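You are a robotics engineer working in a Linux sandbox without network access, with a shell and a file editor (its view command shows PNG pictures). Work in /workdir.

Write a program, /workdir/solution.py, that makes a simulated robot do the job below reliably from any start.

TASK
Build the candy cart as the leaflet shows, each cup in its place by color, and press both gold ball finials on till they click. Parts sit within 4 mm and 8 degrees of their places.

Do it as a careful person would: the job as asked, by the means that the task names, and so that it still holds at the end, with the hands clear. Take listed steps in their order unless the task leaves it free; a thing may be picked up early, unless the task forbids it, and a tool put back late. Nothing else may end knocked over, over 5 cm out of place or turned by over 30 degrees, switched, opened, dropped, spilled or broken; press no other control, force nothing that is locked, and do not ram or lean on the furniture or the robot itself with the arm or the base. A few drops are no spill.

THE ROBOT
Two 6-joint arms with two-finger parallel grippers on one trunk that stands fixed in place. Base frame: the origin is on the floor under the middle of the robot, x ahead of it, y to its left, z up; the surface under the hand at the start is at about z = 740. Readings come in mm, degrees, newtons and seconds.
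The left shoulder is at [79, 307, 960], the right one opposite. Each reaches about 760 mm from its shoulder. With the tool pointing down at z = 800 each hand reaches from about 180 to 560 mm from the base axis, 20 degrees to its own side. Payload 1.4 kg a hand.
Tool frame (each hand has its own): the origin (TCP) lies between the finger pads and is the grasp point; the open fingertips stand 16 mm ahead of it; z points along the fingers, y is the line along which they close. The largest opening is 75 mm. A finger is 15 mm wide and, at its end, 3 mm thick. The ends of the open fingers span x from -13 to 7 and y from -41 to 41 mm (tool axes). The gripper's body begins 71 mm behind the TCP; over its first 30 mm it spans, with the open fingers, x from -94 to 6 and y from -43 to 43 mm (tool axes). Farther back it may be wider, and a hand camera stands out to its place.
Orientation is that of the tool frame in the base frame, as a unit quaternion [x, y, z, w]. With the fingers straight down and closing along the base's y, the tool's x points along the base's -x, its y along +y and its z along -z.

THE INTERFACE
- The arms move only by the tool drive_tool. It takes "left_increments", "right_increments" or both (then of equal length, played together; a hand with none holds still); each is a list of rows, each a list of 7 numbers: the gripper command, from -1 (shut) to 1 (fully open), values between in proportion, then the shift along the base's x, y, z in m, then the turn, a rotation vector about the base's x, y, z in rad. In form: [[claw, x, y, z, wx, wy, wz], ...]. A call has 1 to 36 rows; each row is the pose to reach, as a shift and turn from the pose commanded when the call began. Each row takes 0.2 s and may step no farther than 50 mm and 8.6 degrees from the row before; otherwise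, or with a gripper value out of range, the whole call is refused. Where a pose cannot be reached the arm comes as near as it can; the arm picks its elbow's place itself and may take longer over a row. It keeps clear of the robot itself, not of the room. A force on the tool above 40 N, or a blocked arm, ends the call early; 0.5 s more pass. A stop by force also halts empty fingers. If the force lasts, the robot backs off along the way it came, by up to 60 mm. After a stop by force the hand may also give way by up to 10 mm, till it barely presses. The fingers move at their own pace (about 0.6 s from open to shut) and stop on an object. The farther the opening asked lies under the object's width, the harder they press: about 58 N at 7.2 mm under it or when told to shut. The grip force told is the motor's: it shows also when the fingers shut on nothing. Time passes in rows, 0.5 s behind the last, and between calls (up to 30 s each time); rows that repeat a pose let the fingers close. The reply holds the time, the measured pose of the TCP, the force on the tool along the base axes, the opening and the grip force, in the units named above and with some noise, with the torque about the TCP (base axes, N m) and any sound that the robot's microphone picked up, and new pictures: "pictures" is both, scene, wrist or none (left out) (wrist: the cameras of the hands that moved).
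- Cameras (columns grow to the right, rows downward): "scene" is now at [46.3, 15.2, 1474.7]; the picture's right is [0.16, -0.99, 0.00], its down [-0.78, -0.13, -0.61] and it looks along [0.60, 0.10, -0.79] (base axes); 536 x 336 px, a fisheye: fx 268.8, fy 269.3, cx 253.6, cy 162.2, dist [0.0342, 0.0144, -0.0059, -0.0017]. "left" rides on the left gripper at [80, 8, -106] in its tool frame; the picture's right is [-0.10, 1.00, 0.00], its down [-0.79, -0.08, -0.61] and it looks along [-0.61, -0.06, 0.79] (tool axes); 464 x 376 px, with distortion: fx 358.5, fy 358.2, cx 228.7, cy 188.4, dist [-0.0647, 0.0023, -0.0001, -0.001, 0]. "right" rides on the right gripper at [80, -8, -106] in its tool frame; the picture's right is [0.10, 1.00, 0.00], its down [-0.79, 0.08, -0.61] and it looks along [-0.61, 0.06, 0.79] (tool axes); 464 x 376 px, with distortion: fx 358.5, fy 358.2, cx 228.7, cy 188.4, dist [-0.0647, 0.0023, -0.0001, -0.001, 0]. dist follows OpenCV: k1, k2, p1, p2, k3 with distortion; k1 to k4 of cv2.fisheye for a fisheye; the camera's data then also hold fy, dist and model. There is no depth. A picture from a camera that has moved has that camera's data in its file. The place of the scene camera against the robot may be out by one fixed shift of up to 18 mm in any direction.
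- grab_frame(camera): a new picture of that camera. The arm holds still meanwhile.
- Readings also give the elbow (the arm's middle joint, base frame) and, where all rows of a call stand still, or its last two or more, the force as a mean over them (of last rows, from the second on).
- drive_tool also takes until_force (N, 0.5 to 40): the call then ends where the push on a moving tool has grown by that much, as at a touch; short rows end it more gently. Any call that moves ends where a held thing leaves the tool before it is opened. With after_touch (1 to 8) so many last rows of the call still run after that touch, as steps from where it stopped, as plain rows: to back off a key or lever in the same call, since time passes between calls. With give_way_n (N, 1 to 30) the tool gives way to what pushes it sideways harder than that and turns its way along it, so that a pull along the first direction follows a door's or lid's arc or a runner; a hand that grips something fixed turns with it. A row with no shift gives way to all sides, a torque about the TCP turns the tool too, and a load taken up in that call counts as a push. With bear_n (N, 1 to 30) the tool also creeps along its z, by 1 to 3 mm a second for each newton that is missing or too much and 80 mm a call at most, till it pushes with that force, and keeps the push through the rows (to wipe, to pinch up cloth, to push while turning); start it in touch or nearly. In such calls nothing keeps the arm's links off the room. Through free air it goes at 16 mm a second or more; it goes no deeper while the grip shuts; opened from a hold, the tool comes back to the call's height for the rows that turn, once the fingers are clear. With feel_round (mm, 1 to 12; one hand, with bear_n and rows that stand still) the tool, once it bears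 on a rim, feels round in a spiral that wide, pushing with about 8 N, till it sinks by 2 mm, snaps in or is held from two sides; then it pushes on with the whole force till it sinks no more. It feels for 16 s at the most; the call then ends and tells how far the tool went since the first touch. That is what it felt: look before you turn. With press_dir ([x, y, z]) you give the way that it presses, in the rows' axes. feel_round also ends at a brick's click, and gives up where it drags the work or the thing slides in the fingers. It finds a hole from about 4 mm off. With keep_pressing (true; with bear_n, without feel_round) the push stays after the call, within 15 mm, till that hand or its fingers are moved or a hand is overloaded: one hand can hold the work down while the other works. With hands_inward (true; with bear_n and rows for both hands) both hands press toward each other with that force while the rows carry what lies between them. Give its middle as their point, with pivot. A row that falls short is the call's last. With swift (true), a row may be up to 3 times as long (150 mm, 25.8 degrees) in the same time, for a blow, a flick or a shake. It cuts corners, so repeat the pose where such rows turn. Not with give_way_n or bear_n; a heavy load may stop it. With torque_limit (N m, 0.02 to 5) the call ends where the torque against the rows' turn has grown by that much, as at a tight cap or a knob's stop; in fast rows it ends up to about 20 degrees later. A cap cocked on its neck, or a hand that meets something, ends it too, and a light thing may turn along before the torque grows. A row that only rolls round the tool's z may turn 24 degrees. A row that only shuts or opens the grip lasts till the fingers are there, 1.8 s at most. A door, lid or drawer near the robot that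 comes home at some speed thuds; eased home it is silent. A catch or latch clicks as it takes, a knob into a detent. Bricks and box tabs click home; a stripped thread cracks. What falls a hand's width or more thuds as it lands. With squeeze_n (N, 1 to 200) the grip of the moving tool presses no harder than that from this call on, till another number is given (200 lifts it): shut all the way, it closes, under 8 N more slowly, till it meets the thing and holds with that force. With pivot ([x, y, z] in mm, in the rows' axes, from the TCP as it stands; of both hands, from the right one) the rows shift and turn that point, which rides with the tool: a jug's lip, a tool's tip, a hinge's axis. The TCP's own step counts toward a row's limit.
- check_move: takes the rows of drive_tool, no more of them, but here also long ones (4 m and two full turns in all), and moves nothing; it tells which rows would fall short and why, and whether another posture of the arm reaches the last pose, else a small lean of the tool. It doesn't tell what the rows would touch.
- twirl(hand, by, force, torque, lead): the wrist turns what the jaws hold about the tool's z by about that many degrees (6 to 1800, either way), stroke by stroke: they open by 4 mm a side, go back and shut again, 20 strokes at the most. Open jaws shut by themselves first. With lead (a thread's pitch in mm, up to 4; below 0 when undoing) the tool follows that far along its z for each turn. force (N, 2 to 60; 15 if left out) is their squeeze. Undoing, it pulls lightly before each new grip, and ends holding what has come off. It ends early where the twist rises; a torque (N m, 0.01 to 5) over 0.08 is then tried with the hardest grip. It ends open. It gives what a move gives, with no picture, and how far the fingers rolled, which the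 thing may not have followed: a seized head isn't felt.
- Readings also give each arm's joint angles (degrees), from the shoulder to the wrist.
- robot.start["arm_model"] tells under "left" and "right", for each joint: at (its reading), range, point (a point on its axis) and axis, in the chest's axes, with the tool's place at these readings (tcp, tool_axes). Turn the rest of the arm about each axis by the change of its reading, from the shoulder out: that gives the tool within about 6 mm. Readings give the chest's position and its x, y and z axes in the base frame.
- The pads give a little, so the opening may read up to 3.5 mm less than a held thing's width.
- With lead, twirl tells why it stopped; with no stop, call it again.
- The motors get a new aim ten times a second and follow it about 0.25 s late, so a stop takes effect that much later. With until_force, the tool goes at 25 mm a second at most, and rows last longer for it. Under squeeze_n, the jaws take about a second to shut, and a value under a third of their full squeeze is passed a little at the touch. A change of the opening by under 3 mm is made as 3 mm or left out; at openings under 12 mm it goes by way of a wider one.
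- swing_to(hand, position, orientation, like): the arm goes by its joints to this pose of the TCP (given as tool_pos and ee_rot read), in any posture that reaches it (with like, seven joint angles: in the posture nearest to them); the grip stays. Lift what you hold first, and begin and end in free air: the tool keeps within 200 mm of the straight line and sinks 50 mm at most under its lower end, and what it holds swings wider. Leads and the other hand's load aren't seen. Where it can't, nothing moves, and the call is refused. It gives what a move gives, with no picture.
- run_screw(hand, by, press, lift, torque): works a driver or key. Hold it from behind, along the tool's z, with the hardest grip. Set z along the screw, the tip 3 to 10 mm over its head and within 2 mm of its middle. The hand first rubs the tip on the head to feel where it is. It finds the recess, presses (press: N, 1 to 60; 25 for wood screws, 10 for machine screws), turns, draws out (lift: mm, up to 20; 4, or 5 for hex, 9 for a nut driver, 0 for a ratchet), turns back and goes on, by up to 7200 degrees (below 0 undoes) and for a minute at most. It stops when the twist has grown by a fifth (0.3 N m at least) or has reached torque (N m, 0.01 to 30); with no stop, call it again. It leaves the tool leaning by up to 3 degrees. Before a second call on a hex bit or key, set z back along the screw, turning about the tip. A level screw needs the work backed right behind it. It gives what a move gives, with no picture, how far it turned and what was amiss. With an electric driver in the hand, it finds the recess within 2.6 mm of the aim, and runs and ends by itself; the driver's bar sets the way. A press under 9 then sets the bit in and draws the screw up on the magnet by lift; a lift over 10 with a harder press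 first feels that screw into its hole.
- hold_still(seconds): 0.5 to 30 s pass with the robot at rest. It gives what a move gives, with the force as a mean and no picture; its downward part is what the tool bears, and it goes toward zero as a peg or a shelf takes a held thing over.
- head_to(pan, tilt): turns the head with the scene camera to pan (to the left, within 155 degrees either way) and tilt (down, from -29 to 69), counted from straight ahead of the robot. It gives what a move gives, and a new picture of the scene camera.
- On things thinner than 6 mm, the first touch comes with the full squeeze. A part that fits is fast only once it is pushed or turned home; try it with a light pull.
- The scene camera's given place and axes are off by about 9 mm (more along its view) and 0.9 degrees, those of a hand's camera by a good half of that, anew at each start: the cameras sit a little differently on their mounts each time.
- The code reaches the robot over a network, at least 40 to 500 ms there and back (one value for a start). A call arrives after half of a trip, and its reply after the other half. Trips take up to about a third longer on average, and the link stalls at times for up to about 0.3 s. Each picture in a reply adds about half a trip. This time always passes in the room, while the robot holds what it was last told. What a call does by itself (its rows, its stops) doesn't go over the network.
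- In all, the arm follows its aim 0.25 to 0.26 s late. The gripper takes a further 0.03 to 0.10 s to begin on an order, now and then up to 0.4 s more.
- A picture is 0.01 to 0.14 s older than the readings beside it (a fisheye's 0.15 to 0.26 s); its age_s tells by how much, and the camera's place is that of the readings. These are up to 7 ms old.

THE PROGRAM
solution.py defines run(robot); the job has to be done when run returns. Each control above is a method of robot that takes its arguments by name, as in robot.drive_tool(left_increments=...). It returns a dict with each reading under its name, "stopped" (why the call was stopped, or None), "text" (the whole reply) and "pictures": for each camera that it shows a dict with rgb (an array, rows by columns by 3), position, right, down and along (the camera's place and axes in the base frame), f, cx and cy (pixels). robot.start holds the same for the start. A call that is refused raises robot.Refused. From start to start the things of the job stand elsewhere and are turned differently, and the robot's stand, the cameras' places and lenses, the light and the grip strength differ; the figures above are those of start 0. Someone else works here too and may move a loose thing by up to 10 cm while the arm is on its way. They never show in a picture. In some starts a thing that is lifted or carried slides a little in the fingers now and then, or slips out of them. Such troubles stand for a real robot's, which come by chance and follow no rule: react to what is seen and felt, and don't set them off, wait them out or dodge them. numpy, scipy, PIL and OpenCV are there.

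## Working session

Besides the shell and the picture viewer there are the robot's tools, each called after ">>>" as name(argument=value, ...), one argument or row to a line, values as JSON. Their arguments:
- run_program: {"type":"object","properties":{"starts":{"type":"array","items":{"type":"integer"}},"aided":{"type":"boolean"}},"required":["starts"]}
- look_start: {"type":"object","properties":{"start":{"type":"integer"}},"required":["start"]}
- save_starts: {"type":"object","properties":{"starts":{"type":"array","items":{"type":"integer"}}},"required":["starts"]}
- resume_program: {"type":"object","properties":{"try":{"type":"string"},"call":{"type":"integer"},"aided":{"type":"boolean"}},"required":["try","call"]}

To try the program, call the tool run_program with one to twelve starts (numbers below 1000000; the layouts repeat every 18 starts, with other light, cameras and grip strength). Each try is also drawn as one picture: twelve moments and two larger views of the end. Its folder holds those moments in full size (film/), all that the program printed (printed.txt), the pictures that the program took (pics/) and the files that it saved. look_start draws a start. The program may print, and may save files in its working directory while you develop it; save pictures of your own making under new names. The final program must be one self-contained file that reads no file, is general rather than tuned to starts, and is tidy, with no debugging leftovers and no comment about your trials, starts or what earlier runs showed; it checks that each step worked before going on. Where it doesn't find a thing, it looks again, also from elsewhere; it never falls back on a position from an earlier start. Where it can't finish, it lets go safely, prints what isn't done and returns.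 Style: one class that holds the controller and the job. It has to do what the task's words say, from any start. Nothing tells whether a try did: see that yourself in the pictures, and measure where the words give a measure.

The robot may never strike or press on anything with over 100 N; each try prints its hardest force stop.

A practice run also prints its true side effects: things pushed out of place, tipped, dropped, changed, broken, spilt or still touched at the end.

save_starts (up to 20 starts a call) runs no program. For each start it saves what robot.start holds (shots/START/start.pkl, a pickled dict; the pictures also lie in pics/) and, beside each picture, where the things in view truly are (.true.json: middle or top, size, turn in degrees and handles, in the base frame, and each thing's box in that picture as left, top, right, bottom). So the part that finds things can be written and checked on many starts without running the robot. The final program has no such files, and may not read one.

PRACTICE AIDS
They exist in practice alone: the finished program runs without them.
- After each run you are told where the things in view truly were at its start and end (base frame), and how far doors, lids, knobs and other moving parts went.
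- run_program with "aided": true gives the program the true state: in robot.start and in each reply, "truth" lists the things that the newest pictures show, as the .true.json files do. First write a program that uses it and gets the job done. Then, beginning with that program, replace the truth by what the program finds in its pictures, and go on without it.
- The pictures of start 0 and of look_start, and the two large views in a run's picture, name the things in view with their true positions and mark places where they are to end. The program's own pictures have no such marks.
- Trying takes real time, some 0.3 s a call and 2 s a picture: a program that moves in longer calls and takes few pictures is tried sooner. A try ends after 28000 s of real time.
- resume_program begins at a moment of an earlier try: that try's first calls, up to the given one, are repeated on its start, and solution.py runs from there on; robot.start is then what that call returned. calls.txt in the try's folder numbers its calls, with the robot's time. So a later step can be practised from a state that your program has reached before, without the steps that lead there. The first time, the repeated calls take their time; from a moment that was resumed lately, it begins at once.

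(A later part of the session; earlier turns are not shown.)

```bash
cd /workdir; cat src/p4_kit.py src/p5_arm.py
```

```text
# ---------------------------------------------------------------- the kit

TABLE = 740.0
WOOD, BURNT, DOWEL, GOLD = (205, 177, 126), (64, 53, 42), (210, 150, 95), (200, 163, 65)
WHITE, PINK, MDF, TAB, DARK = (225, 218, 200), (205, 125, 140), (148, 130, 102), (100, 80, 62), (60, 60, 58)
ROSE, SNOW = (222, 140, 168), (222, 217, 210)
SAME = np.eye(4)
FACING_Y = turn(X, 90)
ACROSS = turn(Z, 90)
FACING_X = ACROSS @ FACING_Y
DOWN = turn(Y, 180)
HALF_TURNS = np.array([SAME, turn(Z, 180)])
YAWS = np.array([turn(Z, angle) for angle in range(0, 360, 15)])
SPINS = np.array([turn(Y, angle) @ flip for angle in range(0, 360, 15) for flip in HALF_TURNS])


def block(length, width, low, high, x=0.0, y=0.0, corner=0.0, frame=SAME):
    """A box with rounded upright edges that stands for part of a thing when clearances are checked."""
    return frame @ shift(x, y, (low + high) / 2), [length / 2 - corner, width / 2 - corner, (high - low) / 2, corner, 0]


def drum(radius, low, high, x=0.0, y=0.0, frame=SAME):
    return block(2 * radius, 2 * radius, low, high, x, y, radius, frame)


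def pinches(point, width, tilts=range(-30, 56, 10), frame=SAME, cost=0.0, pad=8.0, sink=0.0):
    """Grips that close along y with the pads on a point; a tilt above zero lowers the camera's side."""
    return [SimpleNamespace(frame=frame @ pose(point) @ turn(Y, -tilt) @ DOWN @ shift(z=-pad), width=width,
                            cost=cost + abs(tilt - 10) / 100, sink=sink) for tilt in tilts]


def all_round(points, width, step=30):
    """Makeshift grips on these points from all sides."""
    return [grip for point in points for grip in pinches(point, width, range(-180, 180, step), cost=6)]


def nips(x, y, depth, width, angle=0):
    """Fingertip grips on the edges of a plate that lies flat. They sink till the tips touch, `depth` under its middle."""
    return [grip for yaw in (angle, angle + 180)
            for grip in pinches((0, 0, 0), width, (-15, 0, 15, 30), FACING_Y @ shift(x, y, -depth) @ turn(Z, yaw), 10, 18, 2.5)]


def kind(faces, blocks, grips=(), turns=HALF_TURNS, rests=(SAME,), spares=(),
         squeeze=200, rough=0.1, flat=1, tips=180, needs=0.3, swivels=30, settles=1.5):
    """A kind of thing: `turns` leave it unchanged, `rests` are the ways in which it may lie on the table, its shape is
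    known to within `rough`, and it `needs` that share of its edges in a picture to count as seen. By so many degrees it may
    be tipped (`tips`), it `swivels` between the pads, and it `settles` when it is let go.
    It has a twin, `awkward`, that may also be held by the spare grips."""
    mesh = solid(faces)
    a, b = mesh.points[mesh.ends.T]
    along = np.vstack([a + part * (b - a) for part in np.linspace(0, 1, 9)])
    cell = max(4.0, np.ptp(along, axis=0).max() / 14)
    hull = along[np.unique(np.round(along / [cell, cell, cell / 2]), axis=0, return_index=True)[1]]
    middle = (along.min(0) + along.max(0)) / 2
    for grip in [*grips, *spares]:
        x, y, z = carry(inv(grip.frame), along).T
        grip.depth = 15 - z[(x < 8) & (x > -25) & (np.abs(y) < grip.width / 2 + 8)].min(initial=13)
    shape = SimpleNamespace(mesh=mesh, colours=mesh.colours.copy(), blocks=blocks, hull=hull, middle=middle,
                            radius=norm(along - middle, axis=1).max(), grips=grips, turns=turns, squeeze=squeeze, rough=rough,
                            flat=flat, tips=tips, needs=needs, swivels=swivels, settles=settles,
                            shows=1 - np.abs(unit(turn_vector(turns[2]))) if len(turns) > 2 else 1,
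                            rests=[shift(z=TABLE - carry(rest, along)[:, 2].min()) @ rest for rest in rests])
    shape.awkward = copy.copy(shape)
    shape.awkward.grips, shape.awkward.swivels = [*grips, *spares], 30
    return shape


def wobble(shape, mm, degrees):
    """The doubt of a thing that may have shifted, and turned about its middle."""
    return adjoint(pose(shape.middle)) @ spread(mm, degrees) @ adjoint(pose(shape.middle)).T


def plate(outline, thickness, colour, rim=None, holes=(), frame=FACING_Y):
    return placed(frame, prism(outline, -thickness / 2, thickness / 2, colour, rim, holes))


def tab(width, depth, thickness, x=0.0):
    return plate(mirrored([(width / 2 - 1.3, -depth), (width / 2, 1.3 - depth), (width / 2, -0.05)]) + [x, 0], thickness, TAB)


def make_deck():
    recesses = [ring(18.6, x) for x in (-54, 0, 54)]
    slots = [oblong(20.2, 6, x, y) for x in (-48, 48) for y in (-39, 39)] + [oblong(6, 28.3, x) for x in (-95, 95)]
    faces = prism(oblong(214.3, 96.3, corner=4.8), -11.8, 0, WOOD, BURNT, recesses + slots)
    faces += [([at_height(recess, -5.7)], WOOD) for recess in recesses]
    faces += prism(oblong(13.6, 96, 30), -29.4, -11.9, WOOD)
    axle = shift(30, 0, -19.3) @ FACING_Y
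    faces += placed(axle, lathe([(0, -82.2), (4.9, -82.2), (5.9, -81.2), (5.9, -48), (5.9, 48), (5.9, 81.2), (4.9, 82.2), (0, 82.2)], DOWEL))
    blocks = [block(214, 96, -12, -9), drum(6, -82, 82, frame=axle), block(14, 96, -30, -12, 30)]
    leg = [(-44, -66), (-32, -66), (-24, -32), (24, -32), (32, -66), (44, -66), (40, -11.8), (-40, -11.8)]
    hook = [(-153, 0), (-130, -8), (-107.2, -12), (-107.2, 0), (-128, 4.1), (-130, 22.2), (-133, 22.2), (-135.5, 17.2),
            (-135.5, 7.1), (-146.5, 7.1), (-146.5, 17.2), (-149, 22.2), (-152.2, 22.2)]
    for side in (-1, 1):
        faces += plate(leg, 6, WOOD, BURNT, frame=shift(87 * side) @ FACING_X)
        faces += plate(hook, 6, WOOD, BURNT, frame=shift(y=33 * side) @ FACING_Y)
        faces.append(([at_height(ring(2.45, 30, 73 * side, 16), -13.3)], (40, 25, 15)))
        blocks += [block(6, 88, -66, -12, 87 * side), block(25, 6, -8, 22, -140.5, 33 * side), block(22, 6, -12, 3, -118, 33 * side),
                   block(214, 29, -9, 0, 0, 33.5 * side), block(34, 38, -9, 0, 90 * side)]
    grips = [grip for x in (-27, 27) for yaw in (-90, 90) for grip in pinches((0, 0, 3.2), 17, range(0, 51, 10), shift(x) @ turn(Z, yaw))]
    return kind(faces, blocks, grips, SAME[None], tips=12, needs=0.38)


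def make_wheel():
    windows = [np.vstack([ring(36.9, count=6, start=a + 3.5, end=a + 41.5), ring(13.1, count=2, start=a + 35, end=a + 10)])
               for a in range(0, 360, 45)]
    hub = lathe([(6.2, -7.6), (6.6, -8), (11, -8), (11, 8), (6.6, 8), (6.2, 7.6), (6.2, -7.6)], WHITE)
    faces = plate(ring(45, count=64), 5.9, PINK, BURNT, windows + [ring(9)]) + placed(FACING_Y, hub)
    spares = nips(0, 0, -3, 22) + pinches((0, 0, 37), 6, (-45, -12, 12, 45), cost=1)
    wheel = kind(faces, [drum(45, -3, 3, frame=FACING_Y), drum(11, -8, 8, frame=FACING_Y)],
                 pinches((0, 0, 37), 6, (-25, 0, 25)), SPINS, [FACING_Y], spares, settles=(1.5, 13, 1.5))
    wheel.awkward.turns = SPINS[np.arange(len(SPINS)) % 6 < 2]
    return wheel


def make_pin():
    faces = lathe([(0, 0), (2.25, 0), (2.25, 10.8), (2.8, 10.85), (6.3, 14.1), (6.3, 25.2), (5.5, 27.5), (4.1, 29), (0, 29)], GOLD, 20)
    grips = pinches((1, 0, 20.5), 12.7) + pinches((1, 0, 24), 12.7, (-15, -10, -5, 0, 5), cost=0.5)
    grips += pinches((0, 0, 19.5), 12.7, (-90, -55, -48, 55, 65, 90, 105), cost=1, pad=12)
    spares = all_round([(0, 0, 20)], 12.7, 20) + nips(0, 14.5, 6.3, 29)
    return kind(faces, [drum(2.3, 0, 12), drum(6.4, 13, 29)], grips, YAWS, [SAME, FACING_Y, DOWN], spares, swivels=1.2)


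def make_handle():
    knob = lathe([(4.8, 37.5), (5.8, 37.5), (9, 40.5), (9, 48.5), (6, 51.5), (0, 51.5)], GOLD, 20)
    faces = placed(FACING_Y, knob + placed(DOWN, knob) + lathe([(4.75, -37.5), (4.75, 37.5)], DOWEL, 20))
    blocks = [drum(r, low, high, frame=FACING_Y) for r, low, high in ((4.8, -38, 38), (9, 38, 51.5), (9, -51.5, -38))]
    spares = [grip for x in (-20, 20) for grip in pinches((x, 0, 1), 9.6, frame=ACROSS, cost=4)]
    return kind(faces, blocks, pinches((0, 0, 1), 9.6, frame=ACROSS), SPINS, spares=spares)


def make_cup(colour, candy):
    faces = lathe([(0, 0), (16.6, 0), (21.7, 34), (20, 29)], colour, 32) + lathe([(19.98, 29), (0, 29)], candy, 32)
    cup = kind(faces, [drum(19, 0, 17), drum(22, 17, 35)], pinches((0, 0, 27), 44), YAWS, squeeze=9, rough=0.5, flat=0, tips=15,
               spares=all_round([(0, 0, 8)], 37.5, 20) + all_round([(0, 0, 25)], 43, 20), settles=(6, 6, 1.5))
    cup.mesh.patches[-1] = cup.mesh.patches[-2]  # the candy has no sharp edge against the wall
    cup.mesh.colours[1:33] *= 2  # the wall stands out from what lies in the shade of the hand
    return cup


def make_rail():
    scallops = [ring(7, 14 * k, 17.3, 9, 0, 180)[:9 if k == -5 else 8] for k in range(5, -6, -1)]
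    holes = [ring(2.2, 14 * k, 15.1, 12) for k in range(-5, 6)]
    faces = plate(np.vstack([[(-77, 0), (77, 0)], *scallops]), 5.9, WHITE, BURNT, holes)
    faces += tab(20, 10.8, 5.6, -48) + tab(20, 10.8, 5.6, 48)
    grips = [grip for x in (-21, -7, 7, 21) for grip in pinches((x, 0, 13), 6, cost=abs(x) / 50)]
    spares = [grip for x in (-70, -21, 21, 70) for grip in nips(x, 12.1, 3, 24.3) + all_round([(0.9 * x, 0, 11)], 6)]
    return kind(faces, [block(154, 6, 0, 24), block(116, 6, -11, 0)], grips, rests=[FACING_Y], spares=spares)


def make_upright():
    widths = (22, 22, 21.6, 19.4, 16.4, 13.9, 13, 14, 16.5, 19.5, 21.6, 22, 22)
    star = np.where(np.arange(10)[:, None] % 2, 3.9, 8) * ring(1, count=10, start=90, end=414) + [0, 92]
    faces = plate(mirrored(np.c_[widths, np.linspace(0, 112.1, 13)]), 6, WHITE, BURNT, [star]) + tab(28, 10.6, 5.7)
    faces += lathe([(2.85, 112.15), (2.85, 127.7), (2.1, 128.5), (0, 128.5)], DOWEL, 16)
    blocks = [block(44, 6, -11, 35), block(32, 6, 35, 77), block(44, 6, 77, 112), drum(3, 112, 129)]
    grips = pinches((0, 0, 74), 6) + pinches((0, 0, 100), 6, cost=0.2) + pinches((0, 0, 104), 44, frame=ACROSS, cost=0.2)
    spares = nips(0, 8, 3, 44, 90) + nips(0, 56, 3, 27, 90) + nips(0, 104, 3, 44, 90) + all_round([(0, 0, z) for z in (14, 56, 100)], 6)
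    return kind(faces, blocks, grips, rests=[FACING_Y], spares=spares)


def make_canopy():
    faces = prism(oblong(234, 100), 0, 5.7, SNOW, BURNT, [ring(3.4, x, 0, 16) for x in (-95, 95)])[2:]
    for k in range(-6, 7):
        colour, holes = SNOW if k % 2 else ROSE, [ring(3.4, 19 * k, 0, 16)[::-1]] * (abs(k) == 5)
        faces += [([at_height(outline[::way], z) for outline in [oblong(18, 100, 18 * k)] + holes], colour) for way, z in ((1, 5.7), (-1, 0))]
        flap = np.vstack([ring(8.98, 18 * k, -8.3, 7, 180, 360), [(18 * k + 8.98, -0.03), (18 * k - 8.98, -0.03)]])
        for y in (-49, 49):
            faces += plate(flap, 2, colour, frame=shift(y=y) @ FACING_Y)
    faces += prism(oblong(64, 22, corner=3), 5.75, 21.8, SNOW, None, [oblong(22.5, 4.6)])
    faces.append(([at_height(oblong(22.55, 4.65), 20.8)], (90, 90, 85)))
    blocks = [block(234, 100, 0, 6), block(64, 22, 6, 22), block(234, 2, -17, 0, 0, -49), block(234, 2, -17, 0, 0, 49)]
    grips = [grip for x in (-16, -8, 0, 8) for grip in pinches((x, 0, 16.5), 22, range(-20, 51, 10), cost=abs(x) / 10)]
    grips += pinches((0, 0, 16), 64, range(-20, 51, 10), ACROSS, 0.5)
    spares = [grip for x in (-18, 18) for y in (-49, 49) for grip in pinches((x, y, -9), 2, range(140, 221, 20), cost=10)]
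    return kind(faces, blocks, grips, spares=spares, needs=0.45)


def make_ball():
    faces = lathe([(3.2, 0), (7.25, 0), (9.2, 2), (10.5, 4.5), (11.2, 7.5), (11.45, 11), (11.05, 14.5), (9.85, 17.5),
                   (7.7, 20), (4.3, 22), (0, 22)], GOLD) + lathe([(0, 8), (3.2, 8), (3.2, 0)], BURNT)
    return kind(faces, [drum(11.5, 5, 16), drum(9, 0, 22)], pinches((0, 0, 11), 23, [*range(-30, 51, 10), 45]), YAWS,
                spares=all_round([(0, 0, 11)], 23, 15), flat=0)


def make_board():
    outline = mirrored([(15.8, 0), (16.5, 1.7), (21.2, 2.3), (25.2, 5.5), (27.4, 9.1), (27.9, 12.5), (26.9, 17.2), (25.4, 23),
                        (26.6, 26.9), (30, 29.8), (26.7, 32.5), (25.5, 36.5), (26.6, 41.5), (27.9, 46.9), (27.2, 51.6),
                        (24.5, 55), (20.9, 57.3), (16.5, 57.7), (11.8, 56.4), (7.7, 55.3), (3.8, 55.8), (0, 59.7)])
    return kind(plate(outline, 4, DARK, TAB) + tab(22, 9.5, 3.8), [block(58, 4, 0, 59), block(22, 4, -10, 0)],
                pinches((0, 0, 30), 4, range(-40, 61, 10)), rests=[FACING_Y],
                spares=nips(0, 12.5, 2, 55.8, 90) + nips(0, 47, 2, 55.8, 90) + all_round([(-14, 0, 14), (14, 0, 14), (0, 0, 44)], 4))


def make_cradle():
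    faces = prism(oblong(28, 66), 0, 1, MDF)
    for y in (-29, 29):
        faces += plate(mirrored([(11, 1.05), (11, 20), (5.8, 20), (5.8, 16.3)]), 7.4, MDF, frame=shift(y=y) @ FACING_Y)
    return kind(faces, [block(28, 68, 0, 2), block(22, 8, 0, 20, 0, -29), block(22, 8, 0, 20, 0, 29)], rough=1.5)


def make_stand():
    holes = [ring(2.7, -60.5, 0, 12), ring(2.7, -105, 0, 12), oblong(22.5, 4.6)]
    return kind(prism(oblong(172, 44.5, -42.6, 0, 3), -18, 0, MDF, BURNT, holes), [block(172, 45, -18, 0, -42.6)], turns=SAME[None], rough=0.5)


def make_rack():
    return kind(prism(oblong(249, 210, 104.5, 0, 3), -18, 0, MDF, BURNT), [block(249, 210, -18, 0, 104.5)], turns=SAME[None], rough=0.5)


def make_leaflet():
    sheet = turn(Y, 30) @ shift(z=153.5) @ FACING_X
    return kind(plate(oblong(429, 307), 1, (280, 275, 260), frame=sheet), [block(435, 312, -3, 60, frame=sheet), block(100, 435, 0, 190, 150)],
                turns=SAME[None], rough=6)


def make_beam():
    """The beam on which the arms are mounted, with the mast of the head."""
    faces = [face for y in range(-385, 386, 110) for face in prism(oblong(110, 109.9, 108, y), 795, 861, DARK)]
    return kind(faces, [block(300, 880, 790, 862, 14), drum(32, 862, 1500, -40)])


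KINDS = {"deck": make_deck(), "wheel": make_wheel(), "pin": make_pin(), "handle": make_handle(),
         "teal": make_cup((50, 125, 117), (180, 182, 174)), "orange": make_cup((190, 113, 44), (165, 140, 55)),
         "purple": make_cup((105, 72, 135), (165, 115, 133)), "rail": make_rail(), "upright": make_upright(),
         "canopy": make_canopy(), "ball": make_ball(), "board": make_board(), "cradle": make_cradle(),
         "stand": make_stand(), "rack": make_rack(), "leaflet": make_leaflet(), "beam": make_beam()}


def seat(frame, depth, way=Z, base="deck", span=20, play=0.4, length=X):
    """Where a part belongs on its base. It goes in against `way`, for `depth` mm; it has to be lined up
    to within `play`, as far as `span` from its middle along its `length`."""
    return SimpleNamespace(frame=frame, depth=depth, way=way, base=base, out=way * (depth + 10), span=span, play=play, length=length)


LEAFLET = {"wheel": [seat(shift(30, 57 * side, -19.3), 33, side * Y, play=0.7) for side in (-1, 1)],
           "pin": [seat(shift(30, 73 * side, -25.4), 11.3) for side in (-1, 1)],
           "handle": [seat(shift(-141, 0, 11.9), 15, span=35, play=0.7, length=Y)],
           **{cup: [seat(shift(x, 0, -5.7), 6, play=0.7)] for cup, x in (("teal", -54), ("orange", 0), ("purple", 54))},
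           "rail": [seat(shift(y=39 * side), 11, span=55) for side in (-1, 1)],
           "upright": [seat(shift(95 * side) @ ACROSS, 11) for side in (-1, 1)],
           "canopy": [seat(shift(z=112.1), 16.4, span=95, play=0.6)],
           "ball": [seat(shift(95 * side, 0, 5.7), 11, base="canopy") for side in (-1, 1)],
           "board": [seat(shift(z=21.8), 10, base="canopy")]}
PIN_HOLES = [seat(shift(x, 0, -11), 11, base="stand") for x in (-60.5, -105)]
NAMES = {part: [part] if len(seats) == 1 else [part + " 1", part + " 2"] for part, seats in LEAFLET.items()}
SWAY = {"rail": spread(0.15, (0.8, 0.1, 0.15)), "upright": spread(0.15, (0.8, 0.1, 0.3)), "canopy": spread((1.3, 0.4, 0.2), (0.3, 0.1, 0.2))}
ROOM = {"pin": (0, 0, 8), "ball": (0, 0, 14), "teal": (0, 0, 24), "orange": (0, 0, 24), "purple": (0, 0, 24), "handle": (9, 50, 2)}
PACKED = {**{f"wheel {k + 1}": ("rack", shift(0, y, 33) @ ACROSS) for k, y in enumerate((-52, 52))},
          **{f"rail {k + 1}": ("rack", shift(x) @ ACROSS) for k, x in enumerate((60, 120))},
          **{f"upright {k + 1}": ("rack", shift(185, y) @ ACROSS) for k, y in enumerate((-45, 45))},
          "board": ("stand", SAME), "handle": ("cradle", shift(z=21))}


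def finger_sections(opening):
    """Cross-sections of one finger in the tool's axes, from its root to its tip."""
    sizes = ((-59.5, -66, 8.2, 4, 24.4), (-47.6, -58.9, 5.8, 3, 22.6), (-21.4, -38.2, 6.2, 1.5, 11.3),
             (-8.7, -26.3, 5.2, 0.6, 7.4), (14.1, -6.8, 6.3, 0.1, 2.8), (15.3, -5.1, 1.3, 0.15, 1.2))
    return np.array([[(back, inner, z), (front, inner, z), (front, outer, z), (back, 0.6 * outer + 0.4 * inner, z)]
                     for z, back, front, inner, outer in sizes]) + [0, opening / 2, 0]


def make_finger(side):
    sections, faces = (finger_sections(0) * [1, side, 1])[:, ::side], []
    for a, b in zip(sections, sections[1:]):
        for k in range(4):
            faces += [([np.array([a[k - 1], a[k], b[k]])], DARK), ([np.array([a[k - 1], b[k], b[k - 1]])], DARK)]
    mesh = solid(faces + [([sections[0][::-1]], DARK), ([sections[-1]], DARK)])
    mesh.smooth[:], mesh.patches[:] = True, 0
    return mesh


FINGERS = {side: make_finger(side) for side in (-1, 1)}
GRIPPER = SimpleNamespace(middle=np.array([0, 0, -15.0]), hull=at_height(oblong(20, 75), 0), radius=50, rough=0.5, needs=0.7)
SLIDER = (8, 0, -53)
# ---------------------------------------------------------------- the arms

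HANDS = ("left", "right")
OTHER = {"left": "right", "right": "left"}
JOINTS = [0, 1, 3, 4, 5, 6]
FAR, HOVER = 60.0, 10.0
STIFFNESS = np.array([80, 80, 80, 12, 12, 12]) * 1000.0


def read_tool(reply, hand):
    return pose(reply[hand + "_tool_pos"], Rotation.from_quat(reply[hand + "_ee_rot"]).as_matrix())


def chain(mounts, postures):
    """The frames of the six links and of the tool, for each row of joint angles."""
    frames, frame = [], SAME
    for mount, angles in zip(mounts, np.radians(np.atleast_2d(postures)).T):
        spin = np.tile(SAME, (len(angles), 1, 1))
        spin[:, 0, 0] = spin[:, 1, 1] = np.cos(angles)
        spin[:, 1, 0], spin[:, 0, 1] = np.sin(angles), -np.sin(angles)
        frame = frame @ mount @ spin
        frames.append(frame)
    return np.stack(frames + [frame @ mounts[6]], 1)


def bends(arm, tools):
    """The six angles by which an arm of the drawn size is bent when its tool is at these frames."""
    wrist = tools[:, :3, :3] @ arm.wrist + tools[:, :3, 3] - arm.foot
    swing = np.arctan2(wrist[:, 1], wrist[:, 0])
    outward = np.c_[np.cos(swing), np.sin(swing), np.zeros(len(swing))]
    across, along = tools[:, :3, 0], tools[:, :3, 2]
    pitch = np.arctan2((along * outward).sum(1), -along[:, 2])
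    side = np.arcsin(np.clip(outward[:, 0] * along[:, 1] - outward[:, 1] * along[:, 0], -1, 1))
    inward = -np.cos(pitch)[:, None] * outward - np.sin(pitch)[:, None] * Z
    roll = np.arctan2((across * np.cross(along, inward)).sum(1), (across * inward).sum(1))
    offset, upper, fore, link = arm.lengths
    out, up = norm(wrist[:, :2], axis=1) - offset - link * np.sin(pitch), wrist[:, 2] + link * np.cos(pitch)
    span = np.hypot(out, up)
    elbow = np.arccos(np.clip((upper ** 2 + fore ** 2 - span ** 2) / (2 * upper * fore), -1, 1))
    shoulder = np.arctan2(up, out) + np.arccos(np.clip((upper ** 2 + span ** 2 - fore ** 2) / (2 * upper * span), -1, 1))
    return np.degrees(np.c_[swing, shoulder, elbow, pitch - shoulder - elbow, side, roll])


def solve(arm, mounts, tools):
    """Joint angles for these tool frames, and the room that they keep from the joints' ends and from the full stretch
    (in degrees; below 0: out of reach)."""
    aims = tools = np.reshape(tools, (-1, 4, 4))
    middle = arm.limits.mean(1)
    for _ in range(4):
        postures = wrap(arm.start + arm.signs * (bends(arm, aims) - arm.bent) - middle) + middle
        miss = inv(chain(mounts, postures)[:, 6]) @ tools
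        aims = aims @ miss
    room = np.minimum(postures - arm.limits[:, 0], arm.limits[:, 1] - postures).min(1)
    room = np.minimum(room, (180 - bends(arm, aims)[:, 2]) ** 2 / 100)
    return postures, np.where(norm(miss[:, :3, 3], axis=1) < 1, room, -99)


def make_arm(start, hand):
    """An arm's chain of mounts, and balls that enclose it as (link, place on the link, radius)."""
    model, chest = start["arm_model"][hand], pose(start["chest position"], np.transpose(start["chest axes"]))
    posture, points = np.array(model["at"])[JOINTS], carry(chest, model["point"])[JOINTS]
    axes = unit(np.array(model["axis"])[JOINTS] @ chest[:3, :3].T)
    tool = chest @ pose(model["tcp"], Rotation.from_matrix(np.transpose(model["tool_axes"])).as_matrix())
    links = [pose(point) @ aligning(Z, axis) for point, axis in zip(points, axes)]
    mounts = [inv(a) @ b @ turn(Z, -angle) for a, b, angle in zip([SAME] + links, links + [tool], [*posture, 0])]
    _, shoulder, elbow, knuckle, motor, housing = points
    wrist, foot = housing + axes[5] * (axes[5] @ (motor - housing)), np.r_[points[0, :2], shoulder[2]]
    arm = SimpleNamespace(mounts=mounts, start=posture, limits=np.array(model["range"])[JOINTS], foot=foot,
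                          wrist=carry(inv(tool), wrist), lengths=norm(np.diff([foot, shoulder, elbow, knuckle, wrist], axis=0), axis=1))
    arm.bent = bends(arm, tool[None])[0]
    arm.signs = np.sign(np.diag(wrap(bends(arm, chain(mounts, posture + np.eye(6))[:, 6]) - arm.bent)))
    rise = np.cross(unit(knuckle - elbow), axes[2])
    balls = [(1, shoulder + part * (elbow - shoulder), 46) for part in np.linspace(0, 1, 6)]
    balls += [(2, elbow + part * (knuckle - elbow) + 60 * (1 - part) * rise, 46) for part in np.linspace(0, 1, 7)]
    balls += [(3, wrist + 1.3 * (motor - wrist), 42), (3, (knuckle + motor) / 2, 42), (3, wrist, 40)]
    arm.balls = [(link, carry(inv(links[link]), point), radius) for link, point, radius in balls]
    return arm


@functools.cache
def gripper_balls(opening):
    """Balls that enclose the gripper and its camera, with points over the fingers: their places and their radii."""
    balls = [(x, y, -80, 22) for x in (-76, -44, -12) for y in (-32, 0, 32)]
    balls += [(x, side * (opening / 2 + 10), -68, 17) for x in (-78, -55, -32, -9) for side in (-1, 1)]
    balls += [(-44, 0, -135, 36), (-44, 0, -108, 36), (5, 0, -128, 14), (30, 0, -124, 14), (55, 0, -120, 15), (86, 0, -114, 27)]
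    sections = finger_sections(opening)[::-1]
    for z in (15.3, 14, 10, 5, 0, -6, -12, -19, -27, -36, -46, -58):
        corners = np.array([[np.interp(-z, -sections[:, 0, 2], values) for values in corner.T] for corner in sections.transpose(1, 0, 2)])
        count = int(np.ceil((corners[1, 0] - corners[0, 0]) / 9)) + 1
        points = np.vstack([np.linspace(corners[2], corners[3], count), np.linspace(corners[0], corners[1], count)[::2]])
        balls += [(x, side * y, z, 0) for x, y, z in points for side in (-1, 1)]
    return np.array(balls)[:, :3], np.array(balls)[:, 3]


def grip_stations(shape, frame, out):
    """Tool frames by grip and turn for a thing at a frame: on it, drawn back from it, and with it moved by `out`."""
    tools = frame @ shape.turns[None] @ np.array([grip.frame for grip in shape.grips])[:, None]
    backs = np.array([[shift(z=-part * (grip.depth + HOVER)) for part in (0, 0.35, 1)] for grip in shape.grips])
    lifts = np.array([pose(part * out) for part in (0.5, 1)])
    return np.concatenate([tools[:, :, None] @ backs[:, None], lifts @ tools[:, :, None]], 2)


def penalty(margin):
    """The cost of keeping only so many mm or degrees from a limit."""
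    return np.where(margin > 1, 4 / np.maximum(margin, 1), np.inf)


def softness(mounts, postures):
    """The cost of pressing down in these postures, by how far the arm gives for each newton."""
    frames = chain(mounts, postures)
    levers = np.cross(frames[:, :6, :3, 2], frames[:, 6:, :3, 3] - frames[:, :6, :3, 3])[..., 2]
    return 2 * np.maximum((levers ** 2 / STIFFNESS).sum(1) - 4.5, 0)


def crowding(shape, frame, stations, blocks, play, wanted=True):
    """The cost of how near the gripper, opened by `play`, comes to blocks at the stations of each grip and turn."""
    costs, own = np.full(stations.shape[:2], np.inf), [(frame @ place, size) for place, size in shape.blocks]
    for width in {grip.width for grip in shape.grips}:
        chosen = np.isinf(costs) & wanted & np.array([grip.width == width for grip in shape.grips])[:, None]
        places, radii = gripper_balls(round(min(width + play, 75)))
        points = carry_all(stations[chosen].reshape(-1, 4, 4), places)
        touching = clearance(points, radii, own).reshape(-1, 5)[:, :3].min(1) < 1
        costs[chosen] = penalty(clearance(points, radii, blocks).reshape(-1, 5).min(1) * ~touching)
    return costs


def clearance(points, radii, blocks):
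    """For each row of balls, the least distance to any block (FAR at the most)."""
    flat, sizes = points.reshape(-1, 3), np.broadcast_to(radii, points.shape[:2]).ravel()
    least, low, high = np.full(len(flat), FAR), flat.T - sizes - FAR / 2, flat.T + sizes + FAR / 2
    lowest, highest = low.min(1, initial=1e9), high.max(1, initial=-1e9)
    for frame, (a, b, c, corner, puff) in blocks:
        extent = np.abs(frame[:3, :3]) @ [a + corner, b + corner, c] + puff
        first, last = frame[:3, 3] - extent, frame[:3, 3] + extent
        if (first < highest).all() and (last > lowest).all():
            near = np.flatnonzero((low[2] < last[2]) & (high[1] > first[1]) & (low[1] < last[1]))
            near = near[(high[0, near] > first[0]) & (low[0, near] < last[0])]
            x, y, z = (np.abs((flat[near] - frame[:3, 3]) @ frame[:3, :3]) - [a, b, c]).T
            side = np.hypot(np.maximum(x, 0), np.maximum(y, 0)) + np.minimum(np.maximum(x, y), 0) - corner
            distance = np.hypot(np.maximum(side, 0), np.maximum(z, 0)) + np.minimum(np.maximum(side, z), 0)
            least[near] = np.minimum(least[near], distance - puff - sizes[near])
    return least.reshape(points.shape[:2]).min(1)
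```

```bash
cd /workdir; cat src/q1_belief.py src/q2_move.py
```

```text
# ---------------------------------------------------------------- the job

LINK_DOUBT = [spread(15, (0.3, 0.3, 0.7))] + [spread(0.3, (0.1, 0.1, offset)) for offset in (0.6, 0.8, 2, 2, 2.6)]
DROOP = (0, 0, -1.3, 1.5, 0, 0)
JOLT = spread(0.8, 0.15)
FLOOR = block(3000, 3000, TABLE - 100, TABLE - 1.5)
DETOUR, DEAD_END = 12.0, 60.0
LIFT, WIDE, LOOSE = 24.0, 14.0, 7.0
LARGE = ["leaflet", "rack", "deck", "canopy"]
SMALL = ["stand", "cradle", "teal", "orange", "purple", *NAMES["ball"], *NAMES["pin"]]
PARK = (-60, 230, 990, 0)
SURVEY = {"left": [(-5, 260, 935, -15, 0, 0), (10, 365, 965, 0, -8, 20), (42, 380, 960, 0, 10, -15),
                   (66, 290, 935, -12, 0, 10), (33, 230, 935, -18, -8, -10)],
          "right": [(-25, 225, 935, -18, 0, 10), (-15, 370, 965, 0, -8, 20), (18, 400, 950, 2, 0, -20),
                    (48, 380, 960, 0, 10, 10), (62, 260, 935, -15, 0, 10), (22, 200, 935, -20, 0, -20)]}
OFFERS = ((15, 260, 880, -20, -70, -130), (75, 480, 1040, 100, 70, 130))
RAKES = np.array([turn(Z, yaw) @ turn(Y, -tilt) @ DOWN @ shift(z=-15)
                  for yaw, tilts in ((0, (15, 30, 45)), (180, (-15, 0, 15, 30))) for tilt in tilts])
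ROLLS = np.array([aligning(Z, axis) @ pose(-KINDS["ball"].middle) for axis in directions(400)])
STANDING, AWAY = shift(z=TABLE + 66), shift(z=5000)
LAG = np.array([0.26, 0.68, 0.55, 0.33, 0.42, 0.35])
SCATTER = np.array([0.07, 0.07, 0.1, 0.1, 0.05, 0.1])
SWINGS = (0, 1.8, 1.8, 1.8, 2.5, 0, 1.8, 3, 1.8, 2.5, 1.8, 3.5)


class CartBuilder:
    """Builds the cart.

    Links, cameras and things are nodes of one tree, whose frames a Kalman filter keeps up to date
    from the pictures. So each look both finds things and calibrates the arm that took it.
    """

    def __init__(self, robot):
        self.robot, self.nodes, self.cov = robot, {}, np.zeros((0, 0))
        self.seats, self.ways, self.doubted, self.lost = {}, {}, set(), {}
        self.clicked, self.heard, self.site, self.troubles = set(), "", AWAY, 0
        self.mishaps, self.random = {hand: [] for hand in HANDS}, np.random.default_rng(0)
        self.arms = {hand: make_arm(robot.start, hand) for hand in HANDS}
        for hand, arm in self.arms.items():
            for k, doubt in enumerate(LINK_DOUBT):
                self.add((hand, k), (hand, k - 1) if k else None, arm.mounts[k] @ turn(Z, DROOP[k]), doubt)
            self.add(hand, (hand, 5), arm.mounts[6], JOLT)
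            arm.camera = inv(read_tool(robot.start, hand)) @ make_view(robot.start["pictures"][hand]).frame
            self.add((hand, "camera"), hand, arm.camera, spread((3, 3, 6.5), 0.5))
            arm.posture, arm.aim, arm.opening, arm.lag, arm.sag = arm.start, arm.start, 75.0, LAG, np.zeros(6)
            arm.trail = arm.start[None]
            truest = shift(arm.foot[0] + 380, arm.foot[1], 915) @ DOWN
            self.track(hand, truest)
            self.correct(hand, None, shift(2, 0, -1) @ truest, spread(1.5, 90))
        self.add("beam", None, SAME, spread(0, 0), KINDS["beam"])
        self.note(robot.start)

    # ------------------------------------------------------------ where things are

    def add(self, name, parent, frame, doubt, kind=None):
        """Enters a node, or starts it afresh."""
        slot = self.nodes[name].slot if name in self.nodes else slice(len(self.cov), len(self.cov) + 6)
        self.cov = np.pad(self.cov, (0, max(slot.stop - len(self.cov), 0)))
        self.cov[slot], self.cov[:, slot] = 0, 0
        self.cov[slot, slot] = doubt
        self.nodes[name] = SimpleNamespace(parent=parent, frame=frame, spin=SAME, slot=slot, kind=kind)

    def things(self):
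        return [name for name, node in self.nodes.items() if node.kind]

    def lineage(self, name):
        """The nodes from the room down to this one, each with its frame in the base."""
        if name is None:
            return []
        node = self.nodes[name]
        line = self.lineage(node.parent)
        return line + [(node, (line[-1][1] @ line[-1][0].spin if line else SAME) @ node.frame)]

    def where(self, name, reference=None):
        frame = SAME if name is None else self.lineage(name)[-1][1]
        return frame if reference is None else inv(self.where(reference)) @ frame

    def sensitivity(self, name, reference):
        """How steps of all nodes move one node against another."""
        rows, back = np.zeros((6, len(self.cov))), inv(self.where(name))
        for sign, end in ((1, name), (-1, reference)):
            for node, frame in self.lineage(end):
                rows[:, node.slot] += sign * adjoint(back @ frame)
        return rows

    def doubt(self, name, reference):
        rows = self.sensitivity(name, reference)
        return rows @ self.cov @ rows.T

    def loosen(self, name, doubt):
        self.cov[self.nodes[name].slot, self.nodes[name].slot] += doubt

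    def correct(self, name, reference, frame, noise, left=0.0):
        """Takes in a node's measured frame against another; `left` is the doubt that the measurement left over."""
        before = self.doubt(name, reference) + noise
        gain = self.cov @ self.sensitivity(name, reference).T @ inv(before)
        steps = gain @ step_between(self.where(name, reference), frame)
        self.cov -= gain @ (before - left) @ gain.T
        self.cov = (self.cov + self.cov.T) / 2
        for node in self.nodes.values():
            node.frame = moved(node.frame, steps[node.slot])

    def hand_to(self, name, parent):
        """From now on the thing goes with this parent."""
        node, change = self.nodes[name], np.eye(len(self.cov))
        change[node.slot] = self.sensitivity(name, parent)
        node.frame, node.parent = self.where(name, parent), parent
        self.cov = change @ self.cov @ change.T

    def relax(self, name, frame, doubt, kept):
        """Takes a node to wander about a frame within a doubt; only the given share of its offset is kept."""
        node = self.nodes[name]
        node.frame = moved(frame, kept * step_between(frame, node.frame))
        self.cov[node.slot] *= kept
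        self.cov[:, node.slot] *= kept
        self.loosen(name, (1 - kept ** 2) * doubt)

    def track(self, hand, tool):
        """Takes in a reading of the tool's frame. What the calibration misses changes as the arm moves."""
        arm = self.arms[hand]
        posture = solve(arm, arm.mounts, tool)[0][0]
        self.relax(hand, arm.mounts[6], JOLT, np.exp(-norm(posture - arm.posture) / 60))
        arm.posture = posture
        for k, angle in enumerate(posture):
            self.nodes[hand, k].spin = turn(Z, angle)

    def note(self, reply):
        for hand, arm in self.arms.items():
            self.track(hand, read_tool(reply, hand))
            arm.width = reply[hand + "_width"]
        return reply

    def mounts(self, hand):
        return [self.nodes[hand, k].frame for k in range(6)] + [self.nodes[hand].frame]

    def postures(self, hand, tools):
        return solve(self.arms[hand], self.mounts(hand), tools)

    # ------------------------------------------------------------ moving an arm

    def divide(self, hand, postures, mm, degrees):
        """The postures after the first, with more between them so that no step is longer than given."""
        tools, fine = chain(self.arms[hand].mounts, postures)[:, 6], []
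        for k, (a, b) in enumerate(zip(postures, postures[1:])):
            far, turned = gap(tools[k], tools[k + 1])
            count = int(np.ceil(max(far / mm, turned / degrees, np.abs(b - a).max() / degrees, 0.1)))
            fine += list(np.linspace(a, b, count + 1)[1:])
        return fine

    def send(self, hand, aims, **options):
        """Commands joint angles row by row. Returns the last reply, and whether the arm was held up."""
        arm = self.arms[hand]
        aims = self.divide(hand, [arm.aim] + self.divide(hand, [arm.aim] + list(aims), 46, 8), 49, 8.5)
        for first in range(0, len(aims), 36):
            start, *tools = chain(arm.mounts, [arm.aim] + aims[first:first + 36])[:, 6]
            rows = [[arm.opening / 37.5 - 1, *(tool - start)[:3, 3] / 1000, *turn_vector(tool @ inv(start))] for tool in tools]
            reply = self.note(self.robot.drive_tool(**{hand + "_increments": rows}, pictures="none", **options))
            self.heard += reply.get("heard", "")
            reply["halted"] = reply["stopped"] or any("out of reach" in key for key in reply)
            arm.aim = arm.posture if reply["halted"] else aims[first:first + 36][-1]
            if reply["halted"]:
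                break
        return reply

    def follow(self, hand, postures, pace=40.0, learn=0.3, strain=0):
        """Runs through postures. Each joint that moves is commanded ahead by as much as its friction makes it lag;
        the others are left to their friction. How far they end from their aims is learnt at the given rate."""
        arm = self.arms[hand]
        last, side, run, aims = arm.posture, np.zeros(6), np.zeros(6), []
        for posture in self.divide(hand, [arm.posture] + list(postures), pace, min(7, pace / 4)):
            step = np.where(np.abs(posture - last) > 0.05, posture - last, 0)
            side, run = np.where(step != 0, np.sign(step), side), np.where(step * run < 0, step, run + step)
            if not aims:
                aims.append(last + arm.sag + 0.6 * side * arm.lag)
            last = last + step
            aims.append(last + arm.sag + side * arm.lag)
        reply = self.send(hand, aims + np.linspace(0, 3, len(aims)).clip(0, 1)[:, None] * strain)
        if not reply["halted"]:
            short = learn * np.clip(last - arm.posture, -2, 2)
            arm.sag = arm.sag + short * np.where(side != 0, 1, 0.5)
            arm.lag = arm.lag + 0.25 * short * side * (np.abs(run) > 1)
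        return reply

    def glide(self, hand, tools, pace, learn=0.3, strain=0):
        """Takes the tool through frames in straight lines."""
        frames, last = [], self.where(hand)
        for tool in np.reshape(tools, (-1, 4, 4)):
            step = step_between(last, tool)
            frames += [moved(last, part * step) for part in np.linspace(0, 1, int(norm(step[:3]) / 12) + 2)[1:]]
            last = tool
        postures, room = self.postures(hand, frames)
        self.expect(room.min() > -3, f"the {hand} arm can't reach")
        return self.follow(hand, np.clip(postures, *(self.arms[hand].limits + [0.3, -0.3]).T), pace, learn, strain)

    def slopes(self, hand, point):
        """How a point on the tool shifts and turns with each joint, per radian."""
        frames = chain(self.mounts(hand), self.arms[hand].posture)[0]
        axes = frames[:6, :3, 2]
        return np.c_[np.cross(axes, carry(frames[6], point) - frames[:6, :3, 3]), axes].T

    def few_joints(self, hand, tool, point, along, span):
        """How far a point on the tool is from where that tool frame would have it, and the surest step to there: each
        joint that moves adds its scatter. A miss along the given direction counts less; a turn about it `span` mm a radian."""
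        arm, axial, now = self.arms[hand], np.outer(along, along), self.where(hand)
        weights = block_diag(np.eye(3) - 0.7 * axial, 20 * np.eye(3) + (span - 20) * axial)
        miss = weights @ np.r_[carry(tool, point) - carry(now, point), turn_vector(tool @ inv(now))]
        room, plans = np.minimum(arm.posture - arm.limits[:, 0], arm.limits[:, 1] - arm.posture), []
        for used in list(itertools.product((0, 1), repeat=6))[1:]:
            slopes = np.radians(weights @ self.slopes(hand, point)) * used
            step = np.clip(np.linalg.solve(slopes.T @ slopes + 0.01 * np.eye(6), slopes.T @ miss), -room - 0.3, room + 0.3)
            plans.append((norm(slopes @ step - miss) ** 2 + norm(slopes * SCATTER) ** 2, step))
        return norm(miss), min(plans, key=lambda plan: plan[0])[1]

    def nudge(self, hand, tool, point, along, play, span=20):
        """Corrects the arm till a point on the tool is within `play` of where that tool frame would have it."""
        for tries in range(7):
            miss, step = self.few_joints(hand, tool, point, along, span)
            if miss < play + 0.06 * tries:
                break
            self.follow(hand, [self.arms[hand].posture + 0.9 * step], learn=0.35)

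    def strain(self, hand, point, force):
        """By how much the joints have to be commanded ahead for a point on the tool to push with a force."""
        return np.degrees(force @ self.slopes(hand, point)[:3] / STIFFNESS)

    def set_fingers(self, hand, opening, squeeze=200):
        arm = self.arms[hand]
        arm.opening = float(np.clip(opening, 0, 75))
        return self.send(hand, [arm.aim] * (4 if opening else 8), squeeze_n=squeeze)
```

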